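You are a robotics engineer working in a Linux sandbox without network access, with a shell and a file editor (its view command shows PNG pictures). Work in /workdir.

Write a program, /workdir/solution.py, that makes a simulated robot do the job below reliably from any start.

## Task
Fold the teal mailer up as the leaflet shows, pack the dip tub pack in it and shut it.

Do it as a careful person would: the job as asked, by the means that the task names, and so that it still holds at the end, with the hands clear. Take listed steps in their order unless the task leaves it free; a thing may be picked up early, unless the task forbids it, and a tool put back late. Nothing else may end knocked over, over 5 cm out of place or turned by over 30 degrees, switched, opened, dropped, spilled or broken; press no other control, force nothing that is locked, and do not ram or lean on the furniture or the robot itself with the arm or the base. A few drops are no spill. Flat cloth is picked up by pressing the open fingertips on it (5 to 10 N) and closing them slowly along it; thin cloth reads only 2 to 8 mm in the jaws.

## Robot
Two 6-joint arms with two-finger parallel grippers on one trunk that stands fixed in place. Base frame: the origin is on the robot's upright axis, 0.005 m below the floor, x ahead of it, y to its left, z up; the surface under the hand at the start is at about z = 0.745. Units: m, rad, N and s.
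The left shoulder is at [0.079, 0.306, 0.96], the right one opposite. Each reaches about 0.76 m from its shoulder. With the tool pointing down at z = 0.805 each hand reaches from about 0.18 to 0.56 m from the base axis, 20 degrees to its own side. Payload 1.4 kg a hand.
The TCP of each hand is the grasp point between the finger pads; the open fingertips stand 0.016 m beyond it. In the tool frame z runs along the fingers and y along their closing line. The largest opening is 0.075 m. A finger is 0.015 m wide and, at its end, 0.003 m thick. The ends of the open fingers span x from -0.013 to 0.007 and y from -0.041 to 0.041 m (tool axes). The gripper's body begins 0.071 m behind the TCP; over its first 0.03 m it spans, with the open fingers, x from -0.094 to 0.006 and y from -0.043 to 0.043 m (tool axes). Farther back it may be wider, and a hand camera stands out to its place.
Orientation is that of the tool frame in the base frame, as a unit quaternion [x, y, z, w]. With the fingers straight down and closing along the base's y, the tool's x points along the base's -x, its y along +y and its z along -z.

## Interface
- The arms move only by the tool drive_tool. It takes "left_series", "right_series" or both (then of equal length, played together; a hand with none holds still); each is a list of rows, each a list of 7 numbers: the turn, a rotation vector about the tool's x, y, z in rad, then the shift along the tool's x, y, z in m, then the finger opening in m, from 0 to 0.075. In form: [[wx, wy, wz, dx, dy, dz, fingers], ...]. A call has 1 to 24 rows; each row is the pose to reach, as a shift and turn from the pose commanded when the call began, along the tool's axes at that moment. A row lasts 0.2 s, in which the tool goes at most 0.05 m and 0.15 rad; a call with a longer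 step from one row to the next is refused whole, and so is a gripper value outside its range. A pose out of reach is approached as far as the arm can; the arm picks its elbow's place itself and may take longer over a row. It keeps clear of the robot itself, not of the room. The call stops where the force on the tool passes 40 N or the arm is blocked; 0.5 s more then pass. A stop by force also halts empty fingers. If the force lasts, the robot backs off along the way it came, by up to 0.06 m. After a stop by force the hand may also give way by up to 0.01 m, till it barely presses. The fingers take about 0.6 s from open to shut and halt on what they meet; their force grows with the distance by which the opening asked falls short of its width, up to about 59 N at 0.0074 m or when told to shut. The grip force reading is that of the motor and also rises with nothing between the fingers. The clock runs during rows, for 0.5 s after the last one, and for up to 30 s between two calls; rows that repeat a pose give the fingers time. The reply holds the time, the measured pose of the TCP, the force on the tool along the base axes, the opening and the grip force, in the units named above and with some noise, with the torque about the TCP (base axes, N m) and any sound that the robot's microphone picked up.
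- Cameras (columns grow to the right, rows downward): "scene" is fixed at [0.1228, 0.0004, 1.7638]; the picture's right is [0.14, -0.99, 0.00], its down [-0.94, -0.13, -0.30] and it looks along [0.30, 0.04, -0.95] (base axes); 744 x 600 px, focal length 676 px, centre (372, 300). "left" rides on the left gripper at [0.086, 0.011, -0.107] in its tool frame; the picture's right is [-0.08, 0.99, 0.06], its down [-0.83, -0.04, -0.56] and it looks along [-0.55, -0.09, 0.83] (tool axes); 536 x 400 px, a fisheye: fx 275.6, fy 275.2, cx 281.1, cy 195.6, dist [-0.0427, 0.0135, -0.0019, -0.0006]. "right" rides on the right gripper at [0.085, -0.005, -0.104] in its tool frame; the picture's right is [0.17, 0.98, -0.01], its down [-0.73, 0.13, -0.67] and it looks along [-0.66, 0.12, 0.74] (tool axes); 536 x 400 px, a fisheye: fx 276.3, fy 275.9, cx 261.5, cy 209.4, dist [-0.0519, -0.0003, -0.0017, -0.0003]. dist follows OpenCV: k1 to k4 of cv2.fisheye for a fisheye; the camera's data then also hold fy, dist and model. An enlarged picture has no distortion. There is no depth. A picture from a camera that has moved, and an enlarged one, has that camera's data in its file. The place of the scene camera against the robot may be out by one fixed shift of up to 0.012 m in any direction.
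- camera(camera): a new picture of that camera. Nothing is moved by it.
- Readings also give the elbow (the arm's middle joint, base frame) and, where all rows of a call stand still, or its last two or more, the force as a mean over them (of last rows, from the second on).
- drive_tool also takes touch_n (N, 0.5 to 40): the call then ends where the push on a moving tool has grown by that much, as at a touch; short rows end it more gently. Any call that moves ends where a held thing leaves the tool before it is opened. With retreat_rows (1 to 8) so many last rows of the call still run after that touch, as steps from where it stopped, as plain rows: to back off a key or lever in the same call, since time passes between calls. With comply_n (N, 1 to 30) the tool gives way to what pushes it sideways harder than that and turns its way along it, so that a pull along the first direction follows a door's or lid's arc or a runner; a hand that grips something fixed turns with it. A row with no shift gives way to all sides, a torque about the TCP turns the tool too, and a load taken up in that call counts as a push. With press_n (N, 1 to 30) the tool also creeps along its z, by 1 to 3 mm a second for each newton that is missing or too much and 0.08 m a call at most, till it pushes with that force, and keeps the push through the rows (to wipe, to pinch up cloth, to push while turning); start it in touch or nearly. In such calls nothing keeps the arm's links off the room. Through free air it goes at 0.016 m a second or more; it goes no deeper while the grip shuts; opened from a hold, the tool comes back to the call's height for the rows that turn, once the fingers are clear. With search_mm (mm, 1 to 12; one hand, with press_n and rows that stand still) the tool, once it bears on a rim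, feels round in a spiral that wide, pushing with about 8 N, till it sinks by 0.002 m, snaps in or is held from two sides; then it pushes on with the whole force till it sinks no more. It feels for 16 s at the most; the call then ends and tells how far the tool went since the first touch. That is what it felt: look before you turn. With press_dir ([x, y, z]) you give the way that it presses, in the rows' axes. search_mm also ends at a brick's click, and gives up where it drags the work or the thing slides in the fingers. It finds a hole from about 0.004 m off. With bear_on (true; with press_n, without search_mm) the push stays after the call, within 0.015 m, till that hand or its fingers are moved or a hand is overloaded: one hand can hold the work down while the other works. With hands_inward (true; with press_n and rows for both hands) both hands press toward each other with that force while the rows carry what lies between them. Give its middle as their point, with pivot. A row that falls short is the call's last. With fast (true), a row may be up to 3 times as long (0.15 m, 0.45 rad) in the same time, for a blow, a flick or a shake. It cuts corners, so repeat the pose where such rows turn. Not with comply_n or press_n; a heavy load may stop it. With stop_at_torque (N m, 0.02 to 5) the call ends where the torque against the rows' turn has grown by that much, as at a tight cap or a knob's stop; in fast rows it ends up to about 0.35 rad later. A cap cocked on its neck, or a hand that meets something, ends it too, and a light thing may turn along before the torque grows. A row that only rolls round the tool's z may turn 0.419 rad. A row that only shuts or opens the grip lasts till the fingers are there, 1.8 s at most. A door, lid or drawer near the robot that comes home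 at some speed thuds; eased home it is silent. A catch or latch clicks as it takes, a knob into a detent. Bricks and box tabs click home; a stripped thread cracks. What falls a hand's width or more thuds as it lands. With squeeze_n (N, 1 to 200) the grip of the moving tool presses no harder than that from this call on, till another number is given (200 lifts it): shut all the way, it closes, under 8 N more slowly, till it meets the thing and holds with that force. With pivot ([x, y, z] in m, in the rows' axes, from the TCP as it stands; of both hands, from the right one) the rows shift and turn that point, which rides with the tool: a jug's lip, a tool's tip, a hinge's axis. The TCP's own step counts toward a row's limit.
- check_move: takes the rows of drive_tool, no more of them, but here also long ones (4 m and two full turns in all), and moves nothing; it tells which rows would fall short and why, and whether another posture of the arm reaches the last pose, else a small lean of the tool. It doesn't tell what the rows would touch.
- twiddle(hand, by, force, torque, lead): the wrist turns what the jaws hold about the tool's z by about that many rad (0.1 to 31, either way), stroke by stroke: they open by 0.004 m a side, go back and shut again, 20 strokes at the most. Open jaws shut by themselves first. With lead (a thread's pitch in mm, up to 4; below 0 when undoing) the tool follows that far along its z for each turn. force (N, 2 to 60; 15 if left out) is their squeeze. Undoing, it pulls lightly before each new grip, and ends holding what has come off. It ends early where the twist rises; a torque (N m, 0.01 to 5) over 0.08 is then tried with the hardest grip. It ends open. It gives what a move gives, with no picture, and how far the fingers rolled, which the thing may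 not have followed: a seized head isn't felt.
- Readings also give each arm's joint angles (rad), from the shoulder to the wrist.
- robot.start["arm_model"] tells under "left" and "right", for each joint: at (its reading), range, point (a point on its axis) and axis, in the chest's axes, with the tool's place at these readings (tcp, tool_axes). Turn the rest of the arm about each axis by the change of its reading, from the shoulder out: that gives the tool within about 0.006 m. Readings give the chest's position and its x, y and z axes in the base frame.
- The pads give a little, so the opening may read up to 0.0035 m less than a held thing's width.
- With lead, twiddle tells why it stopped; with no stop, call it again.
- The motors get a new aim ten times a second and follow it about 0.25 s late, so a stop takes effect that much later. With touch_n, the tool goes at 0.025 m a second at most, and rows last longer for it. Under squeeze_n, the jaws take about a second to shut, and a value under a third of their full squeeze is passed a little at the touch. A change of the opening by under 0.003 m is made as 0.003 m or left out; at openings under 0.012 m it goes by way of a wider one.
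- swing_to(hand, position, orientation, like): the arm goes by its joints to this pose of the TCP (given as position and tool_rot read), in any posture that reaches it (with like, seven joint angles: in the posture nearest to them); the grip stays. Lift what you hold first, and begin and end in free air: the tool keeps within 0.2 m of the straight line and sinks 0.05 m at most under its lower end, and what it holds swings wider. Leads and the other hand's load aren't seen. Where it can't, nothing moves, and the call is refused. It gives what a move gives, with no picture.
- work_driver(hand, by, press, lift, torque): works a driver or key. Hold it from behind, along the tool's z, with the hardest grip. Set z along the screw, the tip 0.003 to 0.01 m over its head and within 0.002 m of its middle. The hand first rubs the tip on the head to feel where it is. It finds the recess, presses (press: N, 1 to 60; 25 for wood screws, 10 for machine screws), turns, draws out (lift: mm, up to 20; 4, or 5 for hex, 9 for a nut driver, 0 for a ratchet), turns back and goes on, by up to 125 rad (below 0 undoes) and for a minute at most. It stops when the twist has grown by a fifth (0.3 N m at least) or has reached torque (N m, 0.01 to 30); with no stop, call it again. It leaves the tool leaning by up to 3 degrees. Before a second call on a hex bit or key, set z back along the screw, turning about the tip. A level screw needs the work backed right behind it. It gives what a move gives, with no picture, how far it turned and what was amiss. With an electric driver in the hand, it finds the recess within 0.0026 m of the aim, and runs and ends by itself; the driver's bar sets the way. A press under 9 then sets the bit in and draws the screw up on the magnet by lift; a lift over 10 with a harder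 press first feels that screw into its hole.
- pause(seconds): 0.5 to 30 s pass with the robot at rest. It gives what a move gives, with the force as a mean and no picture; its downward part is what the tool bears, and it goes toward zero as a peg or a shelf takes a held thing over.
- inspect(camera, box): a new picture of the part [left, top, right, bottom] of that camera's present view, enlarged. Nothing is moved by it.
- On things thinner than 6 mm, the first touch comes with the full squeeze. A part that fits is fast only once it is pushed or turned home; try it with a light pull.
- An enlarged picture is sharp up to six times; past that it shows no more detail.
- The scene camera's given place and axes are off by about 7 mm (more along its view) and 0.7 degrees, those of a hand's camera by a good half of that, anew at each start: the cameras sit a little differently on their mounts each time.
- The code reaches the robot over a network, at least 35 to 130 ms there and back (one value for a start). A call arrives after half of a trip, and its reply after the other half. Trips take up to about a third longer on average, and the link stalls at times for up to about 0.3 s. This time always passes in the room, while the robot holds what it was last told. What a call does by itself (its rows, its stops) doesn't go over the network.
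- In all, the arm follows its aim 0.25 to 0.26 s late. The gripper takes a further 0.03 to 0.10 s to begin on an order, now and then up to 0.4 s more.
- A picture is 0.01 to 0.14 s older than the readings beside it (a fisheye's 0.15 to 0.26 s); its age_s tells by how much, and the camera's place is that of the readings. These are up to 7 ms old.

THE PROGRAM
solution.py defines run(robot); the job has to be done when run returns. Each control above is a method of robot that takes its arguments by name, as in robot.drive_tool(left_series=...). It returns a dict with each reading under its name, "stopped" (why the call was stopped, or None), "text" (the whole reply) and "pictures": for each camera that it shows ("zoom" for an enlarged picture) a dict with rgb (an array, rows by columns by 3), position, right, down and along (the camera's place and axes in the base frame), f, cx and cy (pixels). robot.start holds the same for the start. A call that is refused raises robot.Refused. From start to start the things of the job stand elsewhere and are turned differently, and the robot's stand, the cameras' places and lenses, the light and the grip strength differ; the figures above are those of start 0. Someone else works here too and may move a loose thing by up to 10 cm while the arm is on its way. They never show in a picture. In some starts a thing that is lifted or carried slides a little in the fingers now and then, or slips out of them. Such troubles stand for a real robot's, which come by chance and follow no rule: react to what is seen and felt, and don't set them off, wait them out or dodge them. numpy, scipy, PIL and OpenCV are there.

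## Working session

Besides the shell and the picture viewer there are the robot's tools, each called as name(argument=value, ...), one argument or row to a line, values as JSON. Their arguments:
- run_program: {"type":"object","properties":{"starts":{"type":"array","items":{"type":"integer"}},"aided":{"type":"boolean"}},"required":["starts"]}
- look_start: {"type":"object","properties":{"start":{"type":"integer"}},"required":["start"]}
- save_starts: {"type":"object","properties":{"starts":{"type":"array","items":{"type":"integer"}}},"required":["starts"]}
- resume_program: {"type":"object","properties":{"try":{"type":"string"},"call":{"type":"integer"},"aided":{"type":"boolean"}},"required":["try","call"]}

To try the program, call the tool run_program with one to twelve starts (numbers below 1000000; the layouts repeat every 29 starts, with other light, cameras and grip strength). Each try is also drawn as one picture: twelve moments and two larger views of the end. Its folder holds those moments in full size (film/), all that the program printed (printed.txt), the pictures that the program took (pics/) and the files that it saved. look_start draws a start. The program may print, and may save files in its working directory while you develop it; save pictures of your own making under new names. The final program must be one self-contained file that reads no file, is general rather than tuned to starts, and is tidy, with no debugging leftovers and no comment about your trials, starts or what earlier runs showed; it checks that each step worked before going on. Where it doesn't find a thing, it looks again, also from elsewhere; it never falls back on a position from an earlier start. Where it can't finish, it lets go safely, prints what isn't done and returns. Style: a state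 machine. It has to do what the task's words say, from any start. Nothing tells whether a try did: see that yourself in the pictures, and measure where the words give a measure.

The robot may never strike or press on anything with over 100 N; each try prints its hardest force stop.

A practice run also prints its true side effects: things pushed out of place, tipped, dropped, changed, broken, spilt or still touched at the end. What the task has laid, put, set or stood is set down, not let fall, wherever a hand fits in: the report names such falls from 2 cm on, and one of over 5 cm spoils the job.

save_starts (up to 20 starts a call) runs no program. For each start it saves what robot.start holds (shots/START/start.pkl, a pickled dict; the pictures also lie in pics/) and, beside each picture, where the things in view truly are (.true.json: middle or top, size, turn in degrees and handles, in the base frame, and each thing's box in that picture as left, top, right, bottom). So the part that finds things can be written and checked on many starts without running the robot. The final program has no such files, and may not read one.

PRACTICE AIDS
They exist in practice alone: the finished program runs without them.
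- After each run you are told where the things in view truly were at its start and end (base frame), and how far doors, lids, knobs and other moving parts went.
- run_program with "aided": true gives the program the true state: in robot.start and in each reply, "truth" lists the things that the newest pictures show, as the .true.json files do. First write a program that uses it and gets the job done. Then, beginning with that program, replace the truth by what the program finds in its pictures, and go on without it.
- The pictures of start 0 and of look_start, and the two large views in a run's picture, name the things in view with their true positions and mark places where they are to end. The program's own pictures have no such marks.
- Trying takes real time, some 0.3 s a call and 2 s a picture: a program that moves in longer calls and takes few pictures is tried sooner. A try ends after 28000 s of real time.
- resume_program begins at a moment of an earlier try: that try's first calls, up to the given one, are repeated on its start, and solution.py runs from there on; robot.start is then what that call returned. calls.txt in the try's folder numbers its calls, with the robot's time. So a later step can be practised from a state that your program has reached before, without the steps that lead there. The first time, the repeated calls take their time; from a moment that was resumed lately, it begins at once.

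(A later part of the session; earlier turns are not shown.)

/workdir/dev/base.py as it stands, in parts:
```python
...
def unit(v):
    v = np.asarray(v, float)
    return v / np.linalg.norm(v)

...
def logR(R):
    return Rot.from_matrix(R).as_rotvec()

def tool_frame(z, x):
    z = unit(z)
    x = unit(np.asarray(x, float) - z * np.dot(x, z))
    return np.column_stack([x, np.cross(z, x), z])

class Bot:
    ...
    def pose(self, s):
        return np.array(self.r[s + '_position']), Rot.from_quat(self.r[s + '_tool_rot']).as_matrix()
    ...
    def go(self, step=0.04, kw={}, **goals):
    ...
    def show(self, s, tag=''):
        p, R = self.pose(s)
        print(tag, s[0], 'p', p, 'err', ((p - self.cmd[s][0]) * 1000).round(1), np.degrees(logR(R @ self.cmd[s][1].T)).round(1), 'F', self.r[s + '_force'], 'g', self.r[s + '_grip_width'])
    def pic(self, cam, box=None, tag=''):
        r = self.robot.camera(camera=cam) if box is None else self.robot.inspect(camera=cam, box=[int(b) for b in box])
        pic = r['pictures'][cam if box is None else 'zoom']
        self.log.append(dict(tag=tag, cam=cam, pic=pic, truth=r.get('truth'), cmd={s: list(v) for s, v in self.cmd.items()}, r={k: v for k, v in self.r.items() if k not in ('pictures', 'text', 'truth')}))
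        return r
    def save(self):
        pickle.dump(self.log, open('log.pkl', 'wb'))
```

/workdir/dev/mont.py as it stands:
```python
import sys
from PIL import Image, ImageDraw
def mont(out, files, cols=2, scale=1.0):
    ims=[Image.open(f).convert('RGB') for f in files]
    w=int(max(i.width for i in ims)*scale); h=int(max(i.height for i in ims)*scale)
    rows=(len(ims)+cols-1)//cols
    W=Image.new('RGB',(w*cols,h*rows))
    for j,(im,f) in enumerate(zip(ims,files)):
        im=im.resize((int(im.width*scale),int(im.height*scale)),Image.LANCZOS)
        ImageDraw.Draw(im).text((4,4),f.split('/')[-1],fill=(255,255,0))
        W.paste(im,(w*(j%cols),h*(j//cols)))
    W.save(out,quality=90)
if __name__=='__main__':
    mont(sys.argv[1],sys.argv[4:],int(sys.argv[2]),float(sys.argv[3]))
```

run_program(
  starts=[1],
  aided=true,
)

```text
start 1: the program ran to its end; ended at 52 s after 62 calls; force stops 0; side effects: none; picture: runs/005_start1/film.png
truly, at the start (base frame, m): teal mailer middle [0.304, 0.076, 0.737], turned -93.0 degrees; dip tub pack middle [0.604, -0.197, 0.756], turned 151.0 degrees; teal mailer inside top [0.308, 0.076, 0.738], turned -93.0 degrees; teal mailer left outer wall middle [0.311, 0.199, 0.737], turned to -0.0 degrees (shut 90.0, open 0.0); teal mailer left front ear middle [0.234, 0.195, 0.737], turned to -0.0 degrees (shut 90.0, open 0.0); teal mailer left wall top middle [0.313, 0.229, 0.737], turned to 0.0 degrees (shut 90.0, open 0.0); teal mailer left back ear middle [0.387, 0.187, 0.737], turned to 0.0 degrees (shut 90.0, open 0.0); teal mailer left inner wall middle [0.314, 0.259, 0.737], turned to 0.0 degrees (shut 90.0, open 0.0); teal mailer front wall middle [0.227, 0.08, 0.737], turned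 to -0.0 degrees (shut 90.0, open 0.0); teal mailer back wall middle [0.382, 0.072, 0.737], turned to -0.0 degrees (shut 90.0, open 0.0); teal mailer left lid wing middle [0.465, 0.171, 0.737], turned to 0.0 degrees (shut 90.0, open 0.0); teal mailer lid middle [0.459, 0.068, 0.737], turned to -0.0 degrees (shut 90.0, open 0.0); teal mailer right outer wall middle [0.298, -0.047, 0.737], turned to -0.0 degrees (shut 90.0, open 0.0); teal mailer right front ear middle [0.221, -0.035, 0.737], turned to -0.0 degrees (shut 90.0, open 0.0); teal mailer right back ear middle [0.375, -0.043, 0.737], turned to 0.0 degrees (shut 90.0, open 0.0); teal mailer right wall top middle [0.296, -0.077, 0.737], turned to 0.0 degrees (shut 90.0, open 0.0)
truly, at the end (base frame, m): teal mailer middle [0.304, 0.076, 0.737], turned -93.0 degrees; dip tub pack middle [0.604, -0.197, 0.756], turned 151.0 degrees; teal mailer inside top [0.308, 0.076, 0.738], turned -93.0 degrees; teal mailer left inner wall middle [0.314, 0.259, 0.737], turned to 0.0 degrees (shut 90.0, open 0.0); teal mailer left wall top middle [0.313, 0.229, 0.737], turned to 0.0 degrees (shut 90.0, open 0.0); teal mailer left front ear middle [0.234, 0.195, 0.737], turned to -0.0 degrees (shut 90.0, open 0.0); teal mailer left outer wall middle [0.311, 0.199, 0.737], turned to -0.0 degrees (shut 90.0, open 0.0); teal mailer left back ear middle [0.387, 0.187, 0.737], turned to 0.0 degrees (shut 90.0, open 0.0); teal mailer left lid wing middle [0.465, 0.171, 0.737], turned to 0.0 degrees (shut 90.0, open 0.0); teal mailer front wall middle [0.227, 0.08, 0.737], turned to -0.0 degrees (shut 90.0, open 0.0); teal mailer right inner wall middle [0.294, -0.107, 0.737], turned to 0.0 degrees (shut 90.0, open 0.0); teal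 mailer back wall middle [0.382, 0.072, 0.737], turned to -0.0 degrees (shut 90.0, open 0.0); teal mailer right wall top middle [0.296, -0.077, 0.737], turned to 0.0 degrees (shut 90.0, open 0.0)
truly, parts that move: teal mailer left outer wall turns from 90 (shut) to 0 (open) degrees: -0 at the start, -0 to -0 on the way, -0 at the end; teal mailer left front ear turns from 90 (shut) to 0 (open) degrees: -0 at the start, -0 to -0 on the way, -0 at the end; teal mailer left wall top turns from 90 (shut) to 0 (open) degrees: 0 at the start, 0 to 0 on the way, 0 at the end; teal mailer left back ear turns from 90 (shut) to 0 (open) degrees: 0 at the start, 0 to 0 on the way, 0 at the end; teal mailer left inner wall turns from 90 (shut) to 0 (open) degrees: 0 at the start, 0 to 0 on the way, 0 at the end; teal mailer front wall turns from 90 (shut) to 0 (open) degrees: -0 at the start, -0 to -0 on the way, -0 at the end; teal mailer back wall turns from 90 (shut) to 0 (open) degrees: -0 at the start, -0 to -0 on the way, -0 at the end; teal mailer left lid wing turns from 90 (shut) to 0 (open) degrees: 0 at the start, 0 to 0 on the way, 0 at the end
.0804 0.9504] err [-3.2  0.4  0.4] [-0.8 -0.  -0.3] F [-4.3, 2.4, -1.7] g 0.075
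 l p [0.3254 0.0813 0.8585] err [-4.6  1.3  8.5] [ 0.2  1.  -0.2] F [0.6, -0.3, 1.5] g 0.04
 l p [0.3303 0.0779 0.8574] err [ 0.3 -2.1  7.4] [-0.6 -0.2 -0.2] F [0.1, -0.5, 0.8] g 0.04
 l p [0.2982 0.0828 0.8086] err [-1.8  2.8  8.6] [ 0.   0.8 -0.3] F [1.1, 0.6, 1.2] g 0.0
 l p [0.3031 0.0786 0.8078] err [ 3.1 -1.4  7.8] [-0.9 -0.3  0. ] F [1.6, 0.4, 1.9] g 0.0
 l p [0.298  0.0816 0.7966] err [-2.   1.6 -3.4] [0.5 1.  2.4] F [2.3, -2.7, 0.1] g 0.0
 l p [0.2993 0.0816 0.7967] err [-0.7  1.6 -3.3] [0.4 1.1 1.1] F [1.2, -2.4, 0.0] g 0.0
 l p [0.2991 0.0826 0.8453] err [-0.9  2.6 -4.7] [2.2 0.9 0.8] F [3.1, -1.4, -1.2] g 0.02
 l p [0.3    0.0797 0.8471] err [ 0.  -0.3 -2.9] [1.1 0.6 0.3] F [3.0, -1.5, -1.1] g 0.02
 l p [0.2987 0.0798 0.8494] err [-1.3 -0.2 -0.6] [-0.7  0.3 -1.4] F [-0.4, 3.9, 0.0] g 0.075
 l p [0.2987 0.0807 0.8503] err [-1.3  0.7  0.3] [-0.6  0.4 -0.4] F [0.1, 2.8, 0.6] g 0.075
 l p [0.4495 0.0812 0.8536] err [-0.5  1.2  3.6] [-0.2 -0.9  1.1] F [-4.5, 1.2, -0.8] g 0.075
 l p [0.4494 0.0813 0.8536] err [-0.6  1.3  3.6] [-0.1 -1.   0.8] F [-4.5, 2.3, 0.4] g 0.075
 r p [0.3232 0.0457 0.9537] err [ -6.8 -34.3   3.7] [ 1.3 -0.3  0.7] F [-5.6, -5.7, -2.9] g 0.075
 r p [0.3221 0.0445 0.9538] err [ -7.9 -35.5   3.8] [ 1.  -0.1  0.6] F [-4.4, -5.7, -2.8] g 0.075
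 r p [0.3189 0.0422 0.8598] err [-11.1 -37.8   9.8] [-0.   0.8  0.3] F [-0.1, 0.5, 1.2] g 0.04
 r p [0.3233 0.0472 0.8588] err [ -6.7 -32.8   8.8] [ 1.1 -0.2  0.5] F [0.7, 1.1, 1.0] g 0.04
 r p [0.2907 0.0396 0.8043] err [ -9.3 -40.4   4.3] [-0.6  1.1  0.5] F [1.1, 1.1, 0.6] g 0.0
 r p [0.2945 0.0449 0.8034] err [ -5.5 -35.1   3.4] [0.6 0.2 0.2] F [1.5, 1.4, 0.2] g 0.0
 r p [0.2949 0.044  0.8016] err [ -5.1 -36.    1.6] [ 0.2  0.4 -2.3] F [1.1, 2.6, -0.5] g 0.0
 r p [0.2958 0.0441 0.8016] err [ -4.2 -35.9   1.6] [ 0.2  0.4 -0.8] F [1.4, 2.0, 1.1] g 0.0
 r p [0.2926 0.036  0.8393] err [ -7.4 -44.  -10.7] [-3.5  0.7 -0.7] F [3.1, 3.4, -1.1] g 0.02
 r p [0.294  0.0427 0.8436] err [ -6.  -37.3  -6.4] [-1.4  0.3  0. ] F [2.6, 2.5, -0.5] g 0.02
 r p [0.2953 0.0497 0.8539] err [ -4.7 -30.3   3.9] [1.5 0.1 2. ] F [-0.7, -4.8, 1.4] g 0.075
 r p [0.2938 0.0439 0.8525] err [ -6.2 -36.1   2.5] [1.  0.3 0.4] F [-1.1, -5.0, 0.1] g 0.075
 r p [0.453  0.0466 0.8607] err [  3.  -33.4  10.7] [ 1.8 -2.8 -2.7] F [-5.3, -4.3, -0.4] g 0.075
 r p [0.4464 0.0428 0.8579] err [ -3.6 -37.2   7.9] [ 0.8 -1.3 -0.9] F [-5.8, -5.6, 0.3] g 0.075
```

```bash
cd /workdir; ls runs/005_start1 . ; head -c 3000 runs/005_start1/printed.txt; P=runs/005_start1/pics; ls $P | grep png | tr '\n' ' '; head -20 runs/005_start1/calls.txt
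```

```text
.:
dev
pics
runs
shots
solution.py
start0
view

runs/005_start1:
calls.txt
film
film.png
log.pkl
pics
printed.txt
solution.py
clock: 2.2
left_position: [0.2437, 0.4438, 0.9667]
left_tool_rot: [-0.016, 1.0, -0.004, -0.01]
left_force: [-2.6, -1.6, -1.4]
left_moment: [-0.01, 0.04, 0.07]
left_grip_width: 0.075
left_gripper_force: 0.1
left_joint angles: [-0.567, 0.014, 0.0, 1.869, 1.281, 1.573, -0.536]
left_elbow: [0.08, 0.3131, 1.2239]
right_position: [0.2497, -0.4023, 0.9705]
right_tool_rot: [-0.003, 1.0, -0.002, -0.007]
right_force: [3.0, -1.9, 1.1]
right_moment: [-0.02, 0.06, 0.06]
right_grip_width: 0.075
right_gripper_force: 0.2
right_joint angles: [-0.405, -0.054, 0.0, 1.918, 1.288, 1.58, -0.414]
right_elbow: [0.065, -0.302, 1.2239]
left joints allow a turn about the tool's z of: [1.396, -2.793]
right joints allow a turn about the tool's z of: [2.618, -1.745]
chest position: [-0.0, 0.0002, 0.96]
chest axes: [[1.0, 0.0, 0.0], [0.0, 1.0, 0.0], [0.0, 0.0, 1.0]] dict_keys(['stopped', 'text', 'clock', 'left_position', 'left_tool_rot', 'left_force', 'left_moment', 'left_grip_width', 'left_gripper_force', 'left_joint angles', 'left_elbow', 'right_position', 'right_tool_rot', 'right_force', 'right_moment', 'right_grip_width', 'right_gripper_force', 'right_joint angles', 'right_elbow', "left joints allow a turn about the tool's z of", "right joints allow a turn about the tool's z of", 'chest position', 'chest axes', 'truth', 'pictures']) dict_keys([])
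 l p [0.2437 0.4438 0.9667] err [-6.3 -6.2 -3.3] [-0.5  1.1  1.8] F [-2.6, -1.6, -1.4] g 0.075
 r p [ 0.2497 -0.4023  0.9705] err [-0.3 -2.3  0.5] [-0.2  0.8  0.3] F [3.0, -1.9, 1.1] g 0.075
taken dict_keys(['stopped', 'text', 'taken', 'truth', 'pictures'])
{'stopped': None, 'text': 'left hand would fall short: row 1 (row 1: joint 4 at its end (1 is at the shoulder); short by 0.417 m and 0.0 rad; no clear posture reaches the last pose from here)', 'left hand would fall short': 'row 1 (row 1: joint 4 at its end (1 is at the shoulder); short by 0.417 m and 0.0 rad; no clear posture reaches the last pose from here)', 'truth': [{'name': 'teal mailer', 'centre': [0.304, 0.076, 0.737], 'size': [0.192, 0.102, 0.003], 'yaw': -93.0, 'tilt': 0, 'foot_top_z': [0.735, 0.738]}, {'name': 'dip tub pack', 'centre': [0.604, -0.197, 0.756], 'size': [0.135, 0.047, 0.04], 'yaw': 151.0, 'tilt': 0, 'foot_top_z': [0.735, 0.776]}, {'name': 'teal mailer inside', 'top': [0.308, 0.076, 0.738], 'size': [0.147, 0.075], 'yaw': -93.0}, {'name': 'teal mailer left inner wall', 'centre': [0.314, 0.259, 0.737], 'handles': [[0.315, 0.278, 0.737]], 'moves': 'turns', 'axis': [1.0, -0.05, 0.0], 'pivot': [0.313, 0.232, 0.737], 'now': 0.0, 'shut_open': [90.0, 0.0]}, {'name': 'teal mailer left wall top', 'centre': [0.313, 0.229, 0.737], 'moves': 'turns', 'axis': [1.0, -0.05, 0.0], 'pivot': [0.312, 0.226, 0.737], 'now': 0.0, 'shut_open': [90.0, 0.0]}, {'name': 'teal mailer left front ear', 'centre': [0.234, 0.195, 0.737], 'handles': [[0.238, 0.212, 0.737]], 'moves': 'turns', 'axis': [1.0, -0.05, 0.0], 'pivot': [0.231, 0.173, 0.737], 'now': -0.0, 'shut_open': [90.0, 0.0]}, 000_left.png 000_right.png 000_scene.png 002_scene.png 003_zoom.png 007_left.png 008_zoom.png 012_left.png 013_zoom.png 016_left.png 017_zoom.png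 021_left.png 022_zoom.png 025_left.png 026_zoom.png 030_left.png 031_zoom.png 034_left.png 035_zoom.png 040_right.png 041_zoom.png 045_right.png 046_zoom.png 049_right.png 050_zoom.png 054_right.png 055_zoom.png 058_right.png 059_zoom.png 063_right.png 064_zoom.png 067_right.png 068_zoom.png 1 2.2 s drive_tool
2 2.2 s camera
3 2.3 s inspect
4 2.3 s check_move
5 4.9 s drive_tool
6 5.8 s drive_tool
7 5.8 s camera
8 5.9 s inspect
9 7.1 s drive_tool
10 7.8 s drive_tool
11 7.9 s camera
12 7.9 s inspect
13 8.9 s drive_tool
14 9.7 s drive_tool
15 9.8 s camera
16 9.8 s inspect
17 13.0 s drive_tool
18 13.7 s drive_tool
19 13.8 s camera
20 13.8 s inspect
```

```bash
cd /workdir; cat > /tmp/a.py <<'E'
import pickle,numpy as np
L=pickle.load(open('runs/005_start1/log.pkl','rb'))
for l in L[::2]: print(l['r']['clock'],l['r']['left_position'],l['r']['right_position'],l['r']['right_joint angles'],l['r']['stopped'],[k for k in l['r'] if k not in L[0]['r']])
E
python3 /tmp/a.py; P=runs/005_start1/pics; python3 dev/mont.py view/a.jpg 3 0.85 $P/003_zoom.png $P/008_zoom.png $P/017_zoom.png $P/022_zoom.png $P/026_zoom.png $P/031_zoom.png $P/007_left.png $P/016_left.png $P/025_left.png
```

```text
2.2 [0.2437, 0.4438, 0.9667] [0.2497, -0.4023, 0.9705] [-0.405, -0.054, 0.0, 1.918, 1.288, 1.58, -0.414] None []
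5.8 [0.3268, 0.0804, 0.9504] [0.2497, -0.4023, 0.9705] [-0.405, -0.054, 0.0, 1.918, 1.288, 1.58, -0.414] None ['left_mean force', 'right_mean force']
7.8 [0.3303, 0.0779, 0.8574] [0.2497, -0.4023, 0.9705] [-0.405, -0.054, 0.0, 1.918, 1.288, 1.58, -0.414] None ['left_mean force', 'right_mean force']
9.7 [0.3031, 0.0786, 0.8078] [0.2497, -0.4023, 0.9705] [-0.405, -0.054, 0.0, 1.918, 1.288, 1.58, -0.414] None ['left_mean force', 'right_mean force']
13.7 [0.2993, 0.0816, 0.7967] [0.2497, -0.4023, 0.9705] [-0.405, -0.054, 0.0, 1.918, 1.288, 1.58, -0.414] None ['left_mean force', 'right_mean force']
16.8 [0.3, 0.0797, 0.8471] [0.2497, -0.4023, 0.9705] [-0.405, -0.054, 0.0, 1.918, 1.288, 1.58, -0.414] None ['left_mean force', 'right_mean force']
20.9 [0.2987, 0.0807, 0.8503] [0.2497, -0.4023, 0.9705] [-0.405, -0.054, 0.0, 1.918, 1.288, 1.58, -0.414] None ['left_mean force', 'right_mean force']
24.1 [0.4494, 0.0813, 0.8536] [0.2497, -0.4023, 0.9705] [-0.405, -0.054, 0.0, 1.918, 1.288, 1.58, -0.414] None ['left_mean force', 'right_mean force']
31.2 [0.248, 0.4155, 0.9634] [0.3221, 0.0445, 0.9538] [0.841, 0.808, 0.0, 0.796, 1.524, 1.56, 0.833] None ['left_mean force', 'right_mean force']
33.3 [0.248, 0.4154, 0.9634] [0.3233, 0.0472, 0.8588] [0.843, 0.808, 0.0, 1.176, 1.14, 1.56, 0.836] None ['left_mean force', 'right_mean force']
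35.1 [0.248, 0.4154, 0.9634] [0.2945, 0.0449, 0.8034] [0.888, 0.805, 0.0, 1.41, 0.92, 1.562, 0.885] None ['left_mean force', 'right_mean force']
39.1 [0.248, 0.4154, 0.9634] [0.2958, 0.0441, 0.8016] [1.021, 0.855, 0.0, 1.325, 0.962, 1.562, -0.536] None ['left_mean force', 'right_mean force']
42.0 [0.248, 0.4154, 0.9634] [0.294, 0.0427, 0.8436] [0.836, 0.34, 0.0, 2.129, 0.058, 1.087, -0.578] None ['left_mean force', 'right_mean force']
46.0 [0.248, 0.4154, 0.9634] [0.2938, 0.0439, 0.8525] [1.159, 0.421, 0.0, 1.937, 0.391, 2.26, 1.014] None ['left_mean force', 'right_mean force']
48.9 [0.248, 0.4155, 0.9634] [0.4464, 0.0428, 0.8579] [0.724, 0.764, 0.0, 1.279, 0.634, 1.553, -0.042] None ['left_mean force', 'right_mean force']
```

View /workdir/view/a.jpg

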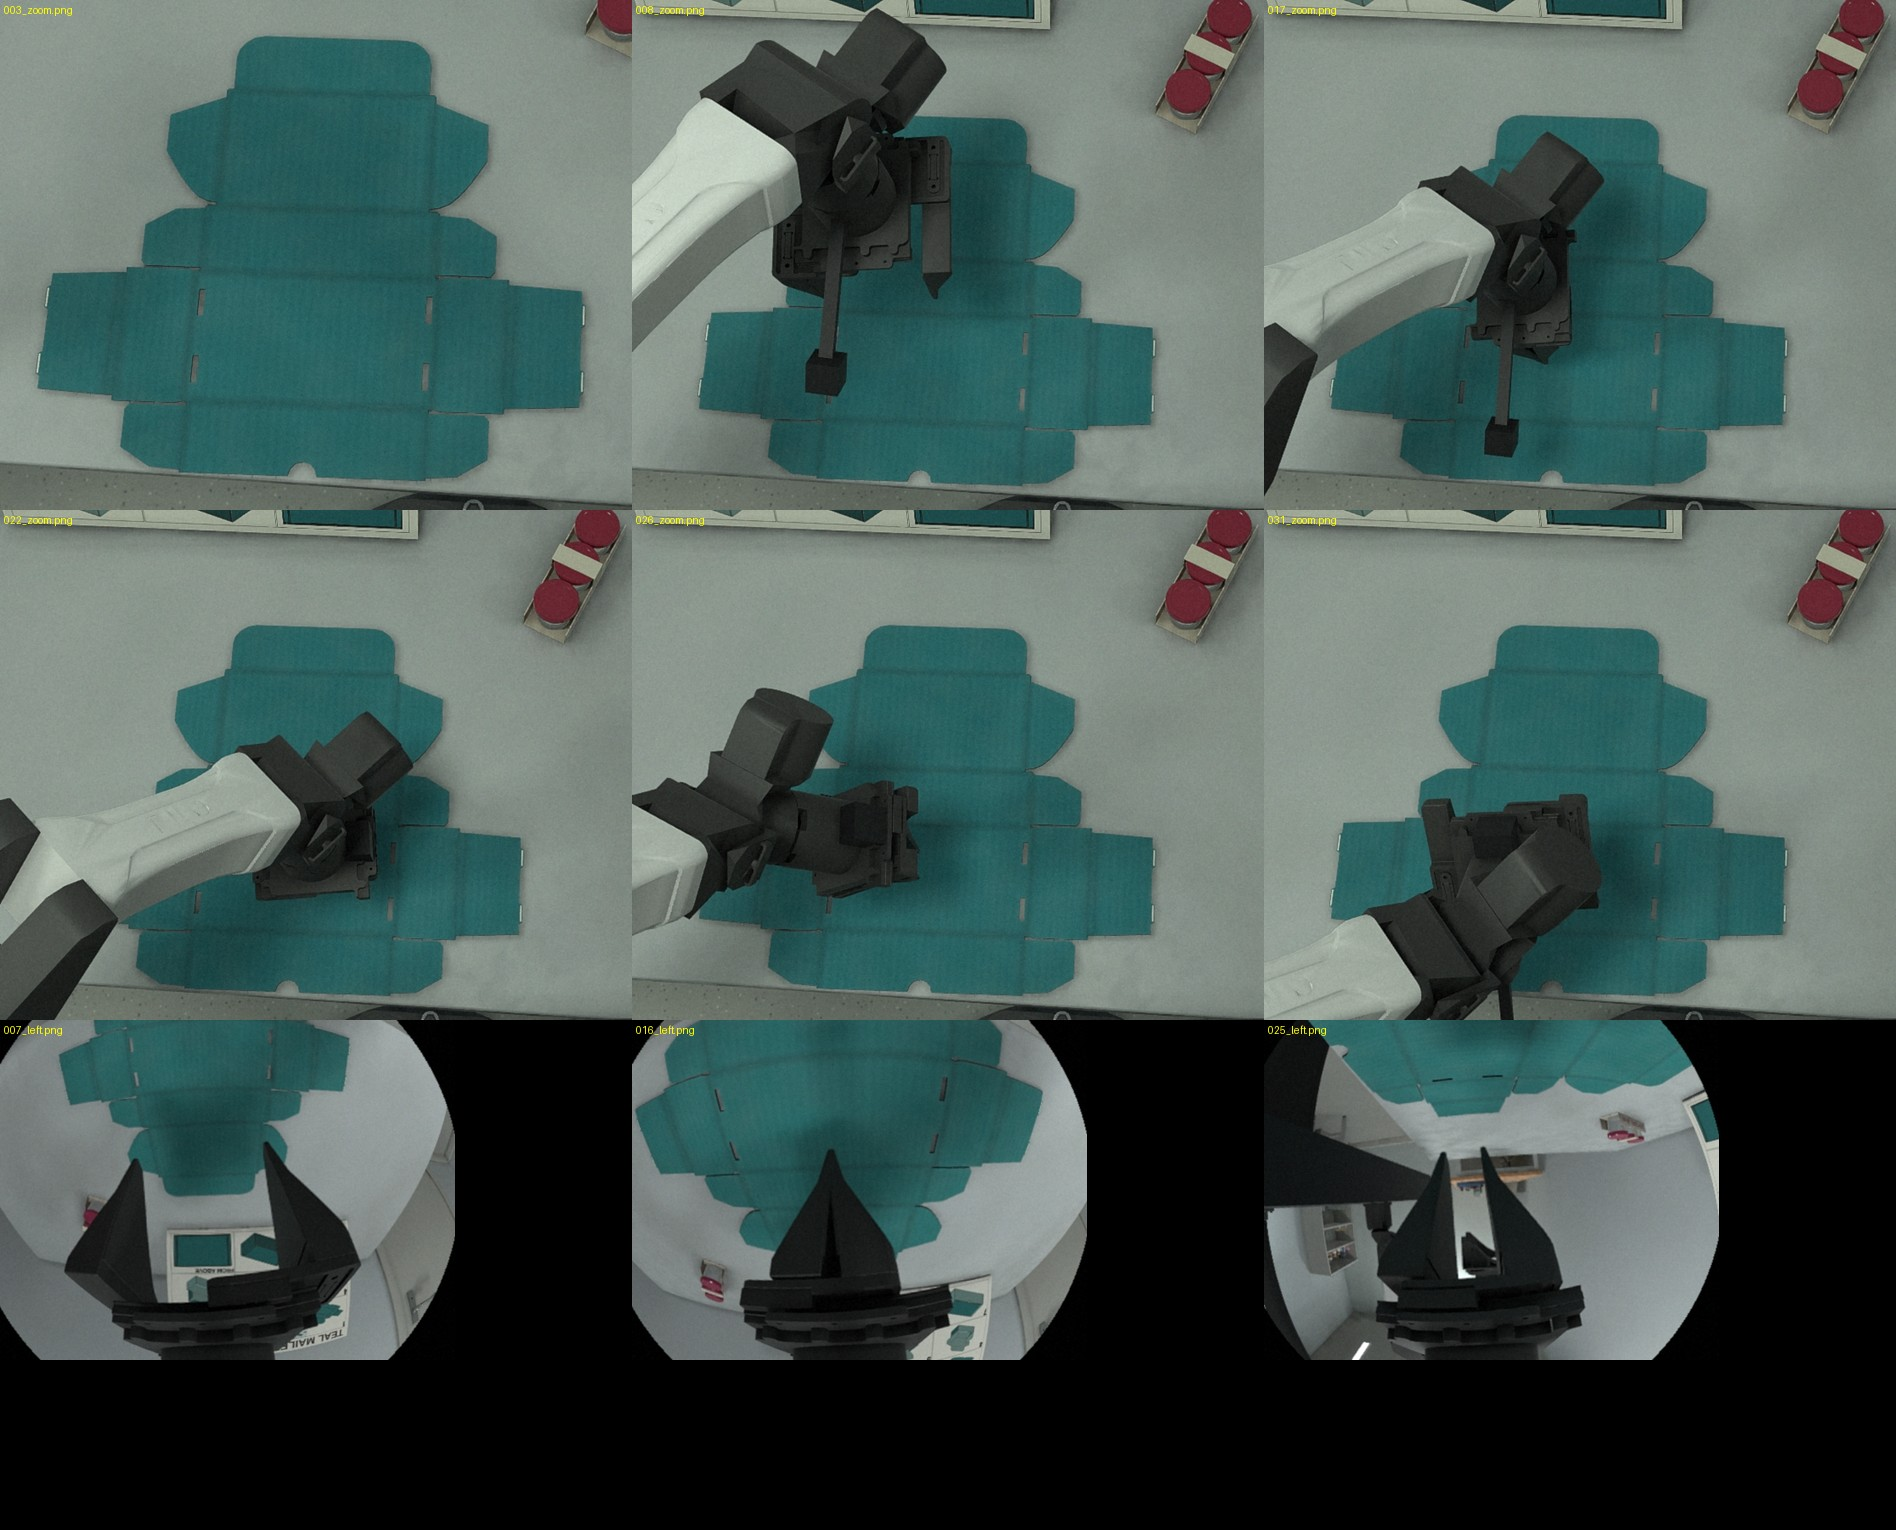

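```bash
cd /workdir; cat > dev/kin.py <<'E'

def skew(a):
    return np.array([[0, -a[2], a[1]], [a[2], 0, -a[0]], [-a[1], a[0], 0]])

class Kin:
    """Kinematics of one arm, in the base frame."""
    USED = [0, 1, 3, 4, 5, 6]
    def __init__(self, start, side):
        m = start['arm_model'][side]
        C, c = np.array(start['chest axes']).T, np.array(start['chest position'])
        self.q0 = np.array(m['at'])[self.USED]
        self.lo, self.hi = np.array(m['range'])[self.USED].T
        self.pts = np.array(m['point'])[self.USED] @ C.T + c
        self.axes = np.array([unit(C @ m['axis'][i]) for i in self.USED])
        self.K = [skew(a) for a in self.axes]
        self.K2 = [k @ k for k in self.K]
        self.tcp = C @ m['tcp'] + c
        self.R0 = Rot.from_matrix(C @ np.array(m['tool_axes']).T).as_matrix()
    def frames(self, q):
        R, t, pts, axes = np.eye(3), np.zeros(3), np.zeros((6, 3)), np.zeros((6, 3))
        for i in range(6):
            pts[i], axes[i] = R @ self.pts[i] + t, R @ self.axes[i]
            d = q[i] - self.q0[i]
            R = R @ (np.eye(3) + np.sin(d) * self.K[i] + (1 - np.cos(d)) * self.K2[i])
            t = pts[i] - R @ self.pts[i]
        return R @ self.tcp + t, R @ self.R0, pts, axes
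    def fk(self, q):
        return self.frames(q)[:2]
    def jac(self, q):
        p, R, pts, axes = self.frames(q)
        return p, R, np.vstack([np.cross(axes, p - pts).T, axes.T])
    def ik(self, p, R, q, margin=0.03):
        q = np.array(q, float)
        for _ in range(40):
            pc, Rc, J = self.jac(q)
            e = np.r_[p - pc, 0.2 * logR(R @ Rc.T)]
            if np.linalg.norm(e) < 2e-5:
                break
            J[3:] *= 0.2
            dq = J.T @ np.linalg.solve(J @ J.T + 1e-5 * np.eye(6), e)
            q = np.clip(q + dq * min(1, 0.4 / np.abs(dq).max()), self.lo + margin, self.hi - margin)
        return q, np.linalg.norm(e)

class Cam:
    def __init__(self, pic):
        self.rgb = pic.get('rgb')
        self.p = np.array(pic['position'], float)
        self.R = Rot.from_matrix(np.column_stack([pic['right'], pic['down'], pic['along']])).as_matrix()
        self.f = np.array([pic['f'], pic.get('fy', pic['f'])], float)
        self.c = np.array([pic['cx'], pic['cy']], float) - 0.5
        self.k = np.array(pic['dist'], float) if pic.get('model') == 'fisheye' else None
    def local_project(self, X):
        if self.k is None:
            return X[..., :2] / np.maximum(X[..., 2:], 1e-3) * self.f + self.c
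        r = np.hypot(X[..., 0], X[..., 1]) + 1e-12
        th = np.arctan2(r, X[..., 2])
        t2 = np.minimum(th, 1.4) ** 2
        d = th * (1 + t2 * (self.k[0] + t2 * (self.k[1] + t2 * (self.k[2] + t2 * self.k[3]))))
        return X[..., :2] * (d / r)[..., None] * self.f + self.c
    def project(self, P):
        return self.local_project((np.asarray(P, float) - self.p) @ self.R)
    def local_rays(self, uv):
        m = (np.asarray(uv, float) - self.c) / self.f
        if self.k is None:
            v = np.concatenate([m, np.ones_like(m[..., :1])], -1)
            return v / np.linalg.norm(v, axis=-1, keepdims=True)
        d = np.linalg.norm(m, axis=-1) + 1e-12
        th = d.copy()
        for _ in range(12):
            t2 = np.minimum(th, 1.4) ** 2
            th = d / (1 + t2 * (self.k[0] + t2 * (self.k[1] + t2 * (self.k[2] + t2 * self.k[3]))))
        return np.concatenate([m * (np.sin(th) / d)[..., None], np.cos(th)[..., None]], -1)
    def rays(self, uv):
        return self.local_rays(uv) @ self.R.T
    def on_plane(self, uv, z):
        d = self.rays(uv)
        return self.p + d * ((z - self.p[2]) / d[..., 2])[..., None]
E
cat > dev/e2.py <<'E'
def run(robot):
    b = Bot(robot)
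    D = tool_frame([0,0,-1],[-1,0,0])
    T = {t['name']: t for t in robot.start['truth']}
    c = np.array(T['teal mailer']['centre'])
    b.go(left=([0.15,0.56,0.99],tool_frame([0,0,-1],[-0.5,-1,0]),0.075), right=([0.15,-0.55,0.99],tool_frame([0,0,-1],[-0.5,1,0]),0.075))
    cam = Cam(b.pic('scene')['pictures']['scene'])
    a = np.radians(T['teal mailer']['yaw']); u = np.array([np.cos(a),np.sin(a),0]); v = np.array([-np.sin(a),np.cos(a),0])
    for (u0,u1,v0,v1) in [(-.25,.25,-.14,.3),(0,.25,-.13,.07),(0,.2,.05,.3)]:
        uv = cam.project([c+u*i+v*j for i in (u0,u1) for j in (v0,v1)])
        b.pic('scene', np.r_[np.maximum(uv.min(0),0), np.minimum(uv.max(0),[744,600])])
    if abs(c[0]-0.304)<0.002:
        # look at the left gripper with the right camera
        b.go(right=([0.33,-0.17,0.85],tool_frame([0,0.8,-0.6],[0,-1,0]),0.075))
        for x,g in [([-1,0,0],0.0),([0,1,0],0.0),([0,1,0],0.075),([1,0.3,0],0.03)]:
            b.go(left=([0.33,0.1,0.9],tool_frame([0,0,-1],x),g)); b.go(left=(None,None,None)); b.show('left')
            cam = Cam(b.pic('right')['pictures']['right'])
            p,R = b.pose('left')
            for rad,off in ((0.16,0.12),(0.07,0.04)):
                uv = cam.project([p+[i*rad,0,off+j*rad] for i in (-1,1) for j in (-1,1)])
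                b.pic('right', np.r_[np.maximum(uv.min(0),0), np.minimum(uv.max(0),[536,400])])
    b.save()
E
cat dev/base.py dev/kin.py dev/e2.py > solution.py
```

```text
(no output)
```

run_program(
  starts=[1,3,23],
  aided=true,
)

```text
start 1: the program ran to its end; ended at 22 s after 26 calls; force stops 0; side effects: none; picture: runs/006_start1/film.png
truly, at the start (base frame, m): teal mailer middle [0.304, 0.076, 0.737], turned -93.0 degrees; dip tub pack middle [0.604, -0.197, 0.756], turned 151.0 degrees; teal mailer inside top [0.308, 0.076, 0.738], turned -93.0 degrees; teal mailer left outer wall middle [0.311, 0.199, 0.737], turned to -0.0 degrees (shut 90.0, open 0.0); teal mailer left front ear middle [0.234, 0.195, 0.737], turned to -0.0 degrees (shut 90.0, open 0.0); teal mailer left wall top middle [0.313, 0.229, 0.737], turned to 0.0 degrees (shut 90.0, open 0.0); teal mailer left back ear middle [0.387, 0.187, 0.737], turned to 0.0 degrees (shut 90.0, open 0.0); teal mailer left inner wall middle [0.314, 0.259, 0.737], turned to 0.0 degrees (shut 90.0, open 0.0); teal mailer front wall middle [0.227, 0.08, 0.737], turned to -0.0 degrees (shut 90.0, open 0.0); teal mailer back wall middle [0.382, 0.072, 0.737], turned to -0.0 degrees (shut 90.0, open 0.0); teal mailer left lid wing middle [0.465, 0.171, 0.737], turned to 0.0 degrees (shut 90.0, open 0.0); teal mailer lid middle [0.459, 0.068, 0.737], turned to -0.0 degrees (shut 90.0, open 0.0); teal mailer right outer wall middle [0.298, -0.047, 0.737], turned to -0.0 degrees (shut 90.0, open 0.0); teal mailer right front ear middle [0.221, -0.035, 0.737], turned to -0.0 degrees (shut 90.0, open 0.0); teal mailer right back ear middle [0.375, -0.043, 0.737], turned to 0.0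 degrees (shut 90.0, open 0.0); teal mailer right wall top middle [0.296, -0.077, 0.737], turned to 0.0 degrees (shut 90.0, open 0.0)
truly, at the end (base frame, m): teal mailer middle [0.304, 0.076, 0.737], turned -93.0 degrees; dip tub pack middle [0.604, -0.197, 0.756], turned 151.0 degrees; teal mailer inside top [0.308, 0.076, 0.738], turned -93.0 degrees; teal mailer right inner wall middle [0.294, -0.107, 0.737], turned to 0.0 degrees (shut 90.0, open 0.0); teal mailer right wall top middle [0.296, -0.077, 0.737], turned to 0.0 degrees (shut 90.0, open 0.0); teal mailer back wall middle [0.382, 0.072, 0.737], turned to -0.0 degrees (shut 90.0, open 0.0); teal mailer right outer wall middle [0.298, -0.047, 0.737], turned to -0.0 degrees (shut 90.0, open 0.0); teal mailer right back ear middle [0.375, -0.043, 0.737], turned to 0.0 degrees (shut 90.0, open 0.0); teal mailer left outer wall middle [0.311, 0.199, 0.737], turned to -0.0 degrees (shut 90.0, open 0.0); teal mailer front wall middle [0.227, 0.08, 0.737], turned to -0.0 degrees (shut 90.0, open 0.0); teal mailer left back ear middle [0.387, 0.187, 0.737], turned to 0.0 degrees (shut 90.0, open 0.0); teal mailer left wall top middle [0.313, 0.229, 0.737], turned to 0.0 degrees (shut 90.0, open 0.0); teal mailer right front ear middle [0.221, -0.035, 0.737], turned to -0.0 degrees (shut 90.0, open 0.0); teal mailer left front ear middle [0.234, 0.195, 0.737], turned to -0.0 degrees (shut 90.0, open 0.0); teal mailer lid middle [0.459, 0.068, 0.737], turned to -0.0 degrees (shut 90.0, open 0.0); teal mailer right lid wing middle [0.453, -0.036, 0.737], turned to 0.0 degrees (shut 90.0, open 0.0)
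truly, parts that move: teal mailer left outer wall turns from 90 (shut) to 0 (open) degrees: -0 at the start, -0 to -0 on the way, -0 at the end; teal mailer left front ear turns from 90 (shut) to 0 (open) degrees: -0 at the start, -0 to -0 on the way, -0 at the end; teal mailer left wall top turns from 90 (shut) to 0 (open) degrees: 0 at the start, 0 to 0 on the way, 0 at the end; teal mailer left back ear turns from 90 (shut) to 0 (open) degrees: 0 at the start, 0 to 0 on the way, 0 at the end; teal mailer left inner wall turns from 90 (shut) to 0 (open) degrees: 0 at the start, 0 to 0 on the way, 0 at the end; teal mailer front wall turns from 90 (shut) to 0 (open) degrees: -0 at the start, -0 to -0 on the way, -0 at the end; teal mailer back wall turns from 90 (shut) to 0 (open) degrees: -0 at the start, -0 to -0 on the way, -0 at the end; teal mailer left lid wing turns from 90 (shut) to 0 (open) degrees: 0 at the start, 0 to 0 on the way, 0 at the end
 l p [0.3273 0.1006 0.9002] err [-2.7  0.6  0.2] [-0.7  0.   0.1] F [-4.1, 2.4, -1.3] g 0.0
 l p [0.33   0.1011 0.8952] err [ 0.   1.1 -4.8] [0.4 1.2 0.6] F [3.4, -2.8, 0.1] g 0.0
 l p [0.3299 0.1011 0.8952] err [-0.1  1.1 -4.8] [0.4 1.2 0.8] F [3.4, -2.4, 1.0] g 0.0749
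 l p [0.329  0.0976 0.8969] err [-1.  -2.4 -3.1] [0.4 1.2 2.6] F [3.2, -2.7, 0.1] g 0.0302

start 3: the program ran to its end; ended at 3 s after 5 calls; force stops 0; side effects: none; picture: runs/006_start3/film.png
truly, at the start (base frame, m): teal mailer middle [0.477, 0.074, 0.737], turned -62.0 degrees; dip tub pack middle [0.674, -0.263, 0.756], turned -84.0 degrees; teal mailer inside top [0.481, 0.076, 0.739], turned -62.0 degrees; teal mailer left front ear middle [0.342, 0.14, 0.737], turned to -0.0 degrees (shut 90.0, open 0.0); teal mailer left wall top middle [0.397, 0.223, 0.737], turned to 0.0 degrees (shut 90.0, open 0.0); teal mailer left outer wall middle [0.414, 0.192, 0.737], turned to -0.0 degrees (shut 90.0, open 0.0); teal mailer left inner wall middle [0.38, 0.254, 0.737], turned to 0.0 degrees (shut 90.0, open 0.0); teal mailer front wall middle [0.399, 0.032, 0.737], turned to 0.0 degrees (shut 90.0, open 0.0); teal mailer left back ear middle [0.496, 0.224, 0.737], turned to 0.0 degrees (shut 90.0, open 0.0); teal mailer back wall middle [0.556, 0.117, 0.737], turned to -0.0 degrees (shut 90.0, open 0.0); teal mailer right front ear middle [0.458, -0.075, 0.737], turned to -0.0 degrees (shut 90.0, open 0.0); teal mailer left lid wing middle [0.58, 0.259, 0.737], turned to 0.0 degrees (shut 90.0, open 0.0); teal mailer right outer wall middle [0.541, -0.043, 0.737], turned to -0.0 degrees (shut 90.0, open 0.0); teal mailer lid middle [0.633, 0.159, 0.737], turned to -0.0 degrees (shut 90.0, open 0.0); teal mailer right wall top middle [0.558, -0.074, 0.737], turned to 0.0 degrees (shut 90.0, open 0.0); teal mailer right back ear middle [0.613, 0.009, 0.737], turned to 0.0 degrees (shut 90.0, open 0.0)
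truly, at the end (base frame, m): teal mailer middle [0.477, 0.074, 0.737], turned -62.0 degrees; dip tub pack middle [0.674, -0.263, 0.756], turned -84.0 degrees; teal mailer inside top [0.481, 0.076, 0.739], turned -62.0 degrees
truly, parts that move: teal mailer left front ear turns from 90 (shut) to 0 (open) degrees: -0 at the start, -0 to -0 on the way, -0 at the end; teal mailer left wall top turns from 90 (shut) to 0 (open) degrees: 0 at the start, 0 to 0 on the way, 0 at the end; teal mailer left outer wall turns from 90 (shut) to 0 (open) degrees: -0 at the start, -0 to -0 on the way, -0 at the end; teal mailer left inner wall turns from 90 (shut) to 0 (open) degrees: 0 at the start, 0 to 0 on the way, 0 at the end; teal mailer front wall turns from 90 (shut) to 0 (open) degrees: 0 at the start, 0 to 0 on the way, 0 at the end; teal mailer left back ear turns from 90 (shut) to 0 (open) degrees: 0 at the start, 0 to 0 on the way, 0 at the end; teal mailer back wall turns from 90 (shut) to 0 (open) degrees: -0 at the start, -0 to -0 on the way, -0 at the end; teal mailer right front ear turns from 90 (shut) to 0 (open) degrees: -0 at the start, -0 to -0 on the way, -0 at the end

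start 23: the program ran to its end; ended at 4 s after 5 calls; force stops 0; side effects: none; picture: runs/006_start23/film.png
truly, at the start (base frame, m): teal mailer middle [0.355, 0.074, 0.739], turned -90.0 degrees; dip tub pack middle [0.336, -0.248, 0.757], turned 127.0 degrees; teal mailer inside top [0.358, 0.074, 0.74], turned -90.0 degrees; teal mailer left outer wall middle [0.354, 0.196, 0.739], turned to -0.0 degrees (shut 90.0, open 0.0); teal mailer left wall top middle [0.354, 0.228, 0.739], turned to 0.0 degrees (shut 90.0, open 0.0); teal mailer left back ear middle [0.431, 0.185, 0.739], turned to 0.0 degrees (shut 90.0, open 0.0); teal mailer left front ear middle [0.278, 0.185, 0.739], turned to -0.0 degrees (shut 90.0, open 0.0); teal mailer left inner wall middle [0.354, 0.259, 0.739], turned to 0.0 degrees (shut 90.0, open 0.0); teal mailer right inner wall middle [0.355, -0.112, 0.739], turned to 0.0 degrees (shut 90.0, open 0.0); teal mailer right wall top middle [0.355, -0.08, 0.739], turned to 0.0 degrees (shut 90.0, open 0.0); teal mailer back wall middle [0.433, 0.074, 0.739], turned to -0.0 degrees (shut 90.0, open 0.0); teal mailer front wall middle [0.277, 0.074, 0.739], turned to -0.0 degrees (shut 90.0, open 0.0); teal mailer right outer wall middle [0.355, -0.048, 0.739], turned to -0.0 degrees (shut 90.0, open 0.0); teal mailer right front ear middle [0.278, -0.038, 0.739], turned to -0.0 degrees (shut 90.0, open 0.0); teal mailer left lid wing middle [0.509, 0.177, 0.739], turned to 0.0 degrees (shut 90.0, open 0.0); teal mailer right back ear middle [0.431, -0.038, 0.739], turned to 0.0 degrees (shut 90.0, open 0.0)
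truly, at the end (base frame, m): teal mailer middle [0.355, 0.074, 0.739], turned -90.0 degrees; dip tub pack middle [0.336, -0.248, 0.757], turned 127.0 degrees; teal mailer inside top [0.358, 0.074, 0.74], turned -90.0 degrees; teal mailer left inner wall middle [0.354, 0.259, 0.739], turned to 0.0 degrees (shut 90.0, open 0.0)
truly, parts that move: teal mailer left outer wall turns from 90 (shut) to 0 (open) degrees: -0 at the start, -0 to -0 on the way, -0 at the end; teal mailer left wall top turns from 90 (shut) to 0 (open) degrees: 0 at the start, 0 to 0 on the way, 0 at the end; teal mailer left back ear turns from 90 (shut) to 0 (open) degrees: 0 at the start, 0 to 0 on the way, 0 at the end; teal mailer left front ear turns from 90 (shut) to 0 (open) degrees: -0 at the start, -0 to -0 on the way, -0 at the end; teal mailer left inner wall turns from 90 (shut) to 0 (open) degrees: 0 at the start, 0 to 0 on the way, 0 at the end; teal mailer right inner wall turns from 90 (shut) to 0 (open) degrees: 0 at the start, 0 to 0 on the way, 0 at the end; teal mailer right wall top turns from 90 (shut) to 0 (open) degrees: 0 at the start, 0 to 0 on the way, 0 at the end; teal mailer back wall turns from 90 (shut) to 0 (open) degrees: -0 at the start, -0 to -0 on the way, -0 at the end
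```

```bash
cd /workdir; cat dev/base.py dev/kin.py > dev/lib.py; cat > /tmp/a.py <<'E'
import sys; sys.path.insert(0,'dev')
from lib import *
L=pickle.load(open('runs/006_start1/log.pkl','rb'))
ims=[]
for i in (5,8,11,6,9,12):
    l=L[i]; cam=Cam(l['pic']); p=np.array(l['r']['left_position'])
    big=i%3==2
    s=0.0006 if big else 0.00025
    N=600; y0=0.18 if big else 0.075; z0=0.32 if big else 0.12
    yy,zz=np.meshgrid(np.arange(N)*s-y0, z0-np.arange(N)*s)
    P=np.stack([yy,0*yy,zz],-1)+p
    uv=cam.project(P).astype(np.float32)
    im=cv2.remap(cam.rgb,uv[...,0],uv[...,1],cv2.INTER_CUBIC)
    im=(255*(im/255.)**0.55).astype(np.uint8)
    st=0.05 if big else 0.01
    for k in range(-20,21):
        for j in range(-20,21):
            cv2.circle(im,(int((k*st+y0)/s),int((z0-j*st)/s)),3 if k==j==0 else 1,(255,0,0),-1)
    ims.append(im)
cv2.imwrite('view/a.jpg',np.vstack([np.hstack(ims[:3]),np.hstack(ims[3:])])[...,::-1])
E
python3 /tmp/a.py
```

```text
(no output)
```

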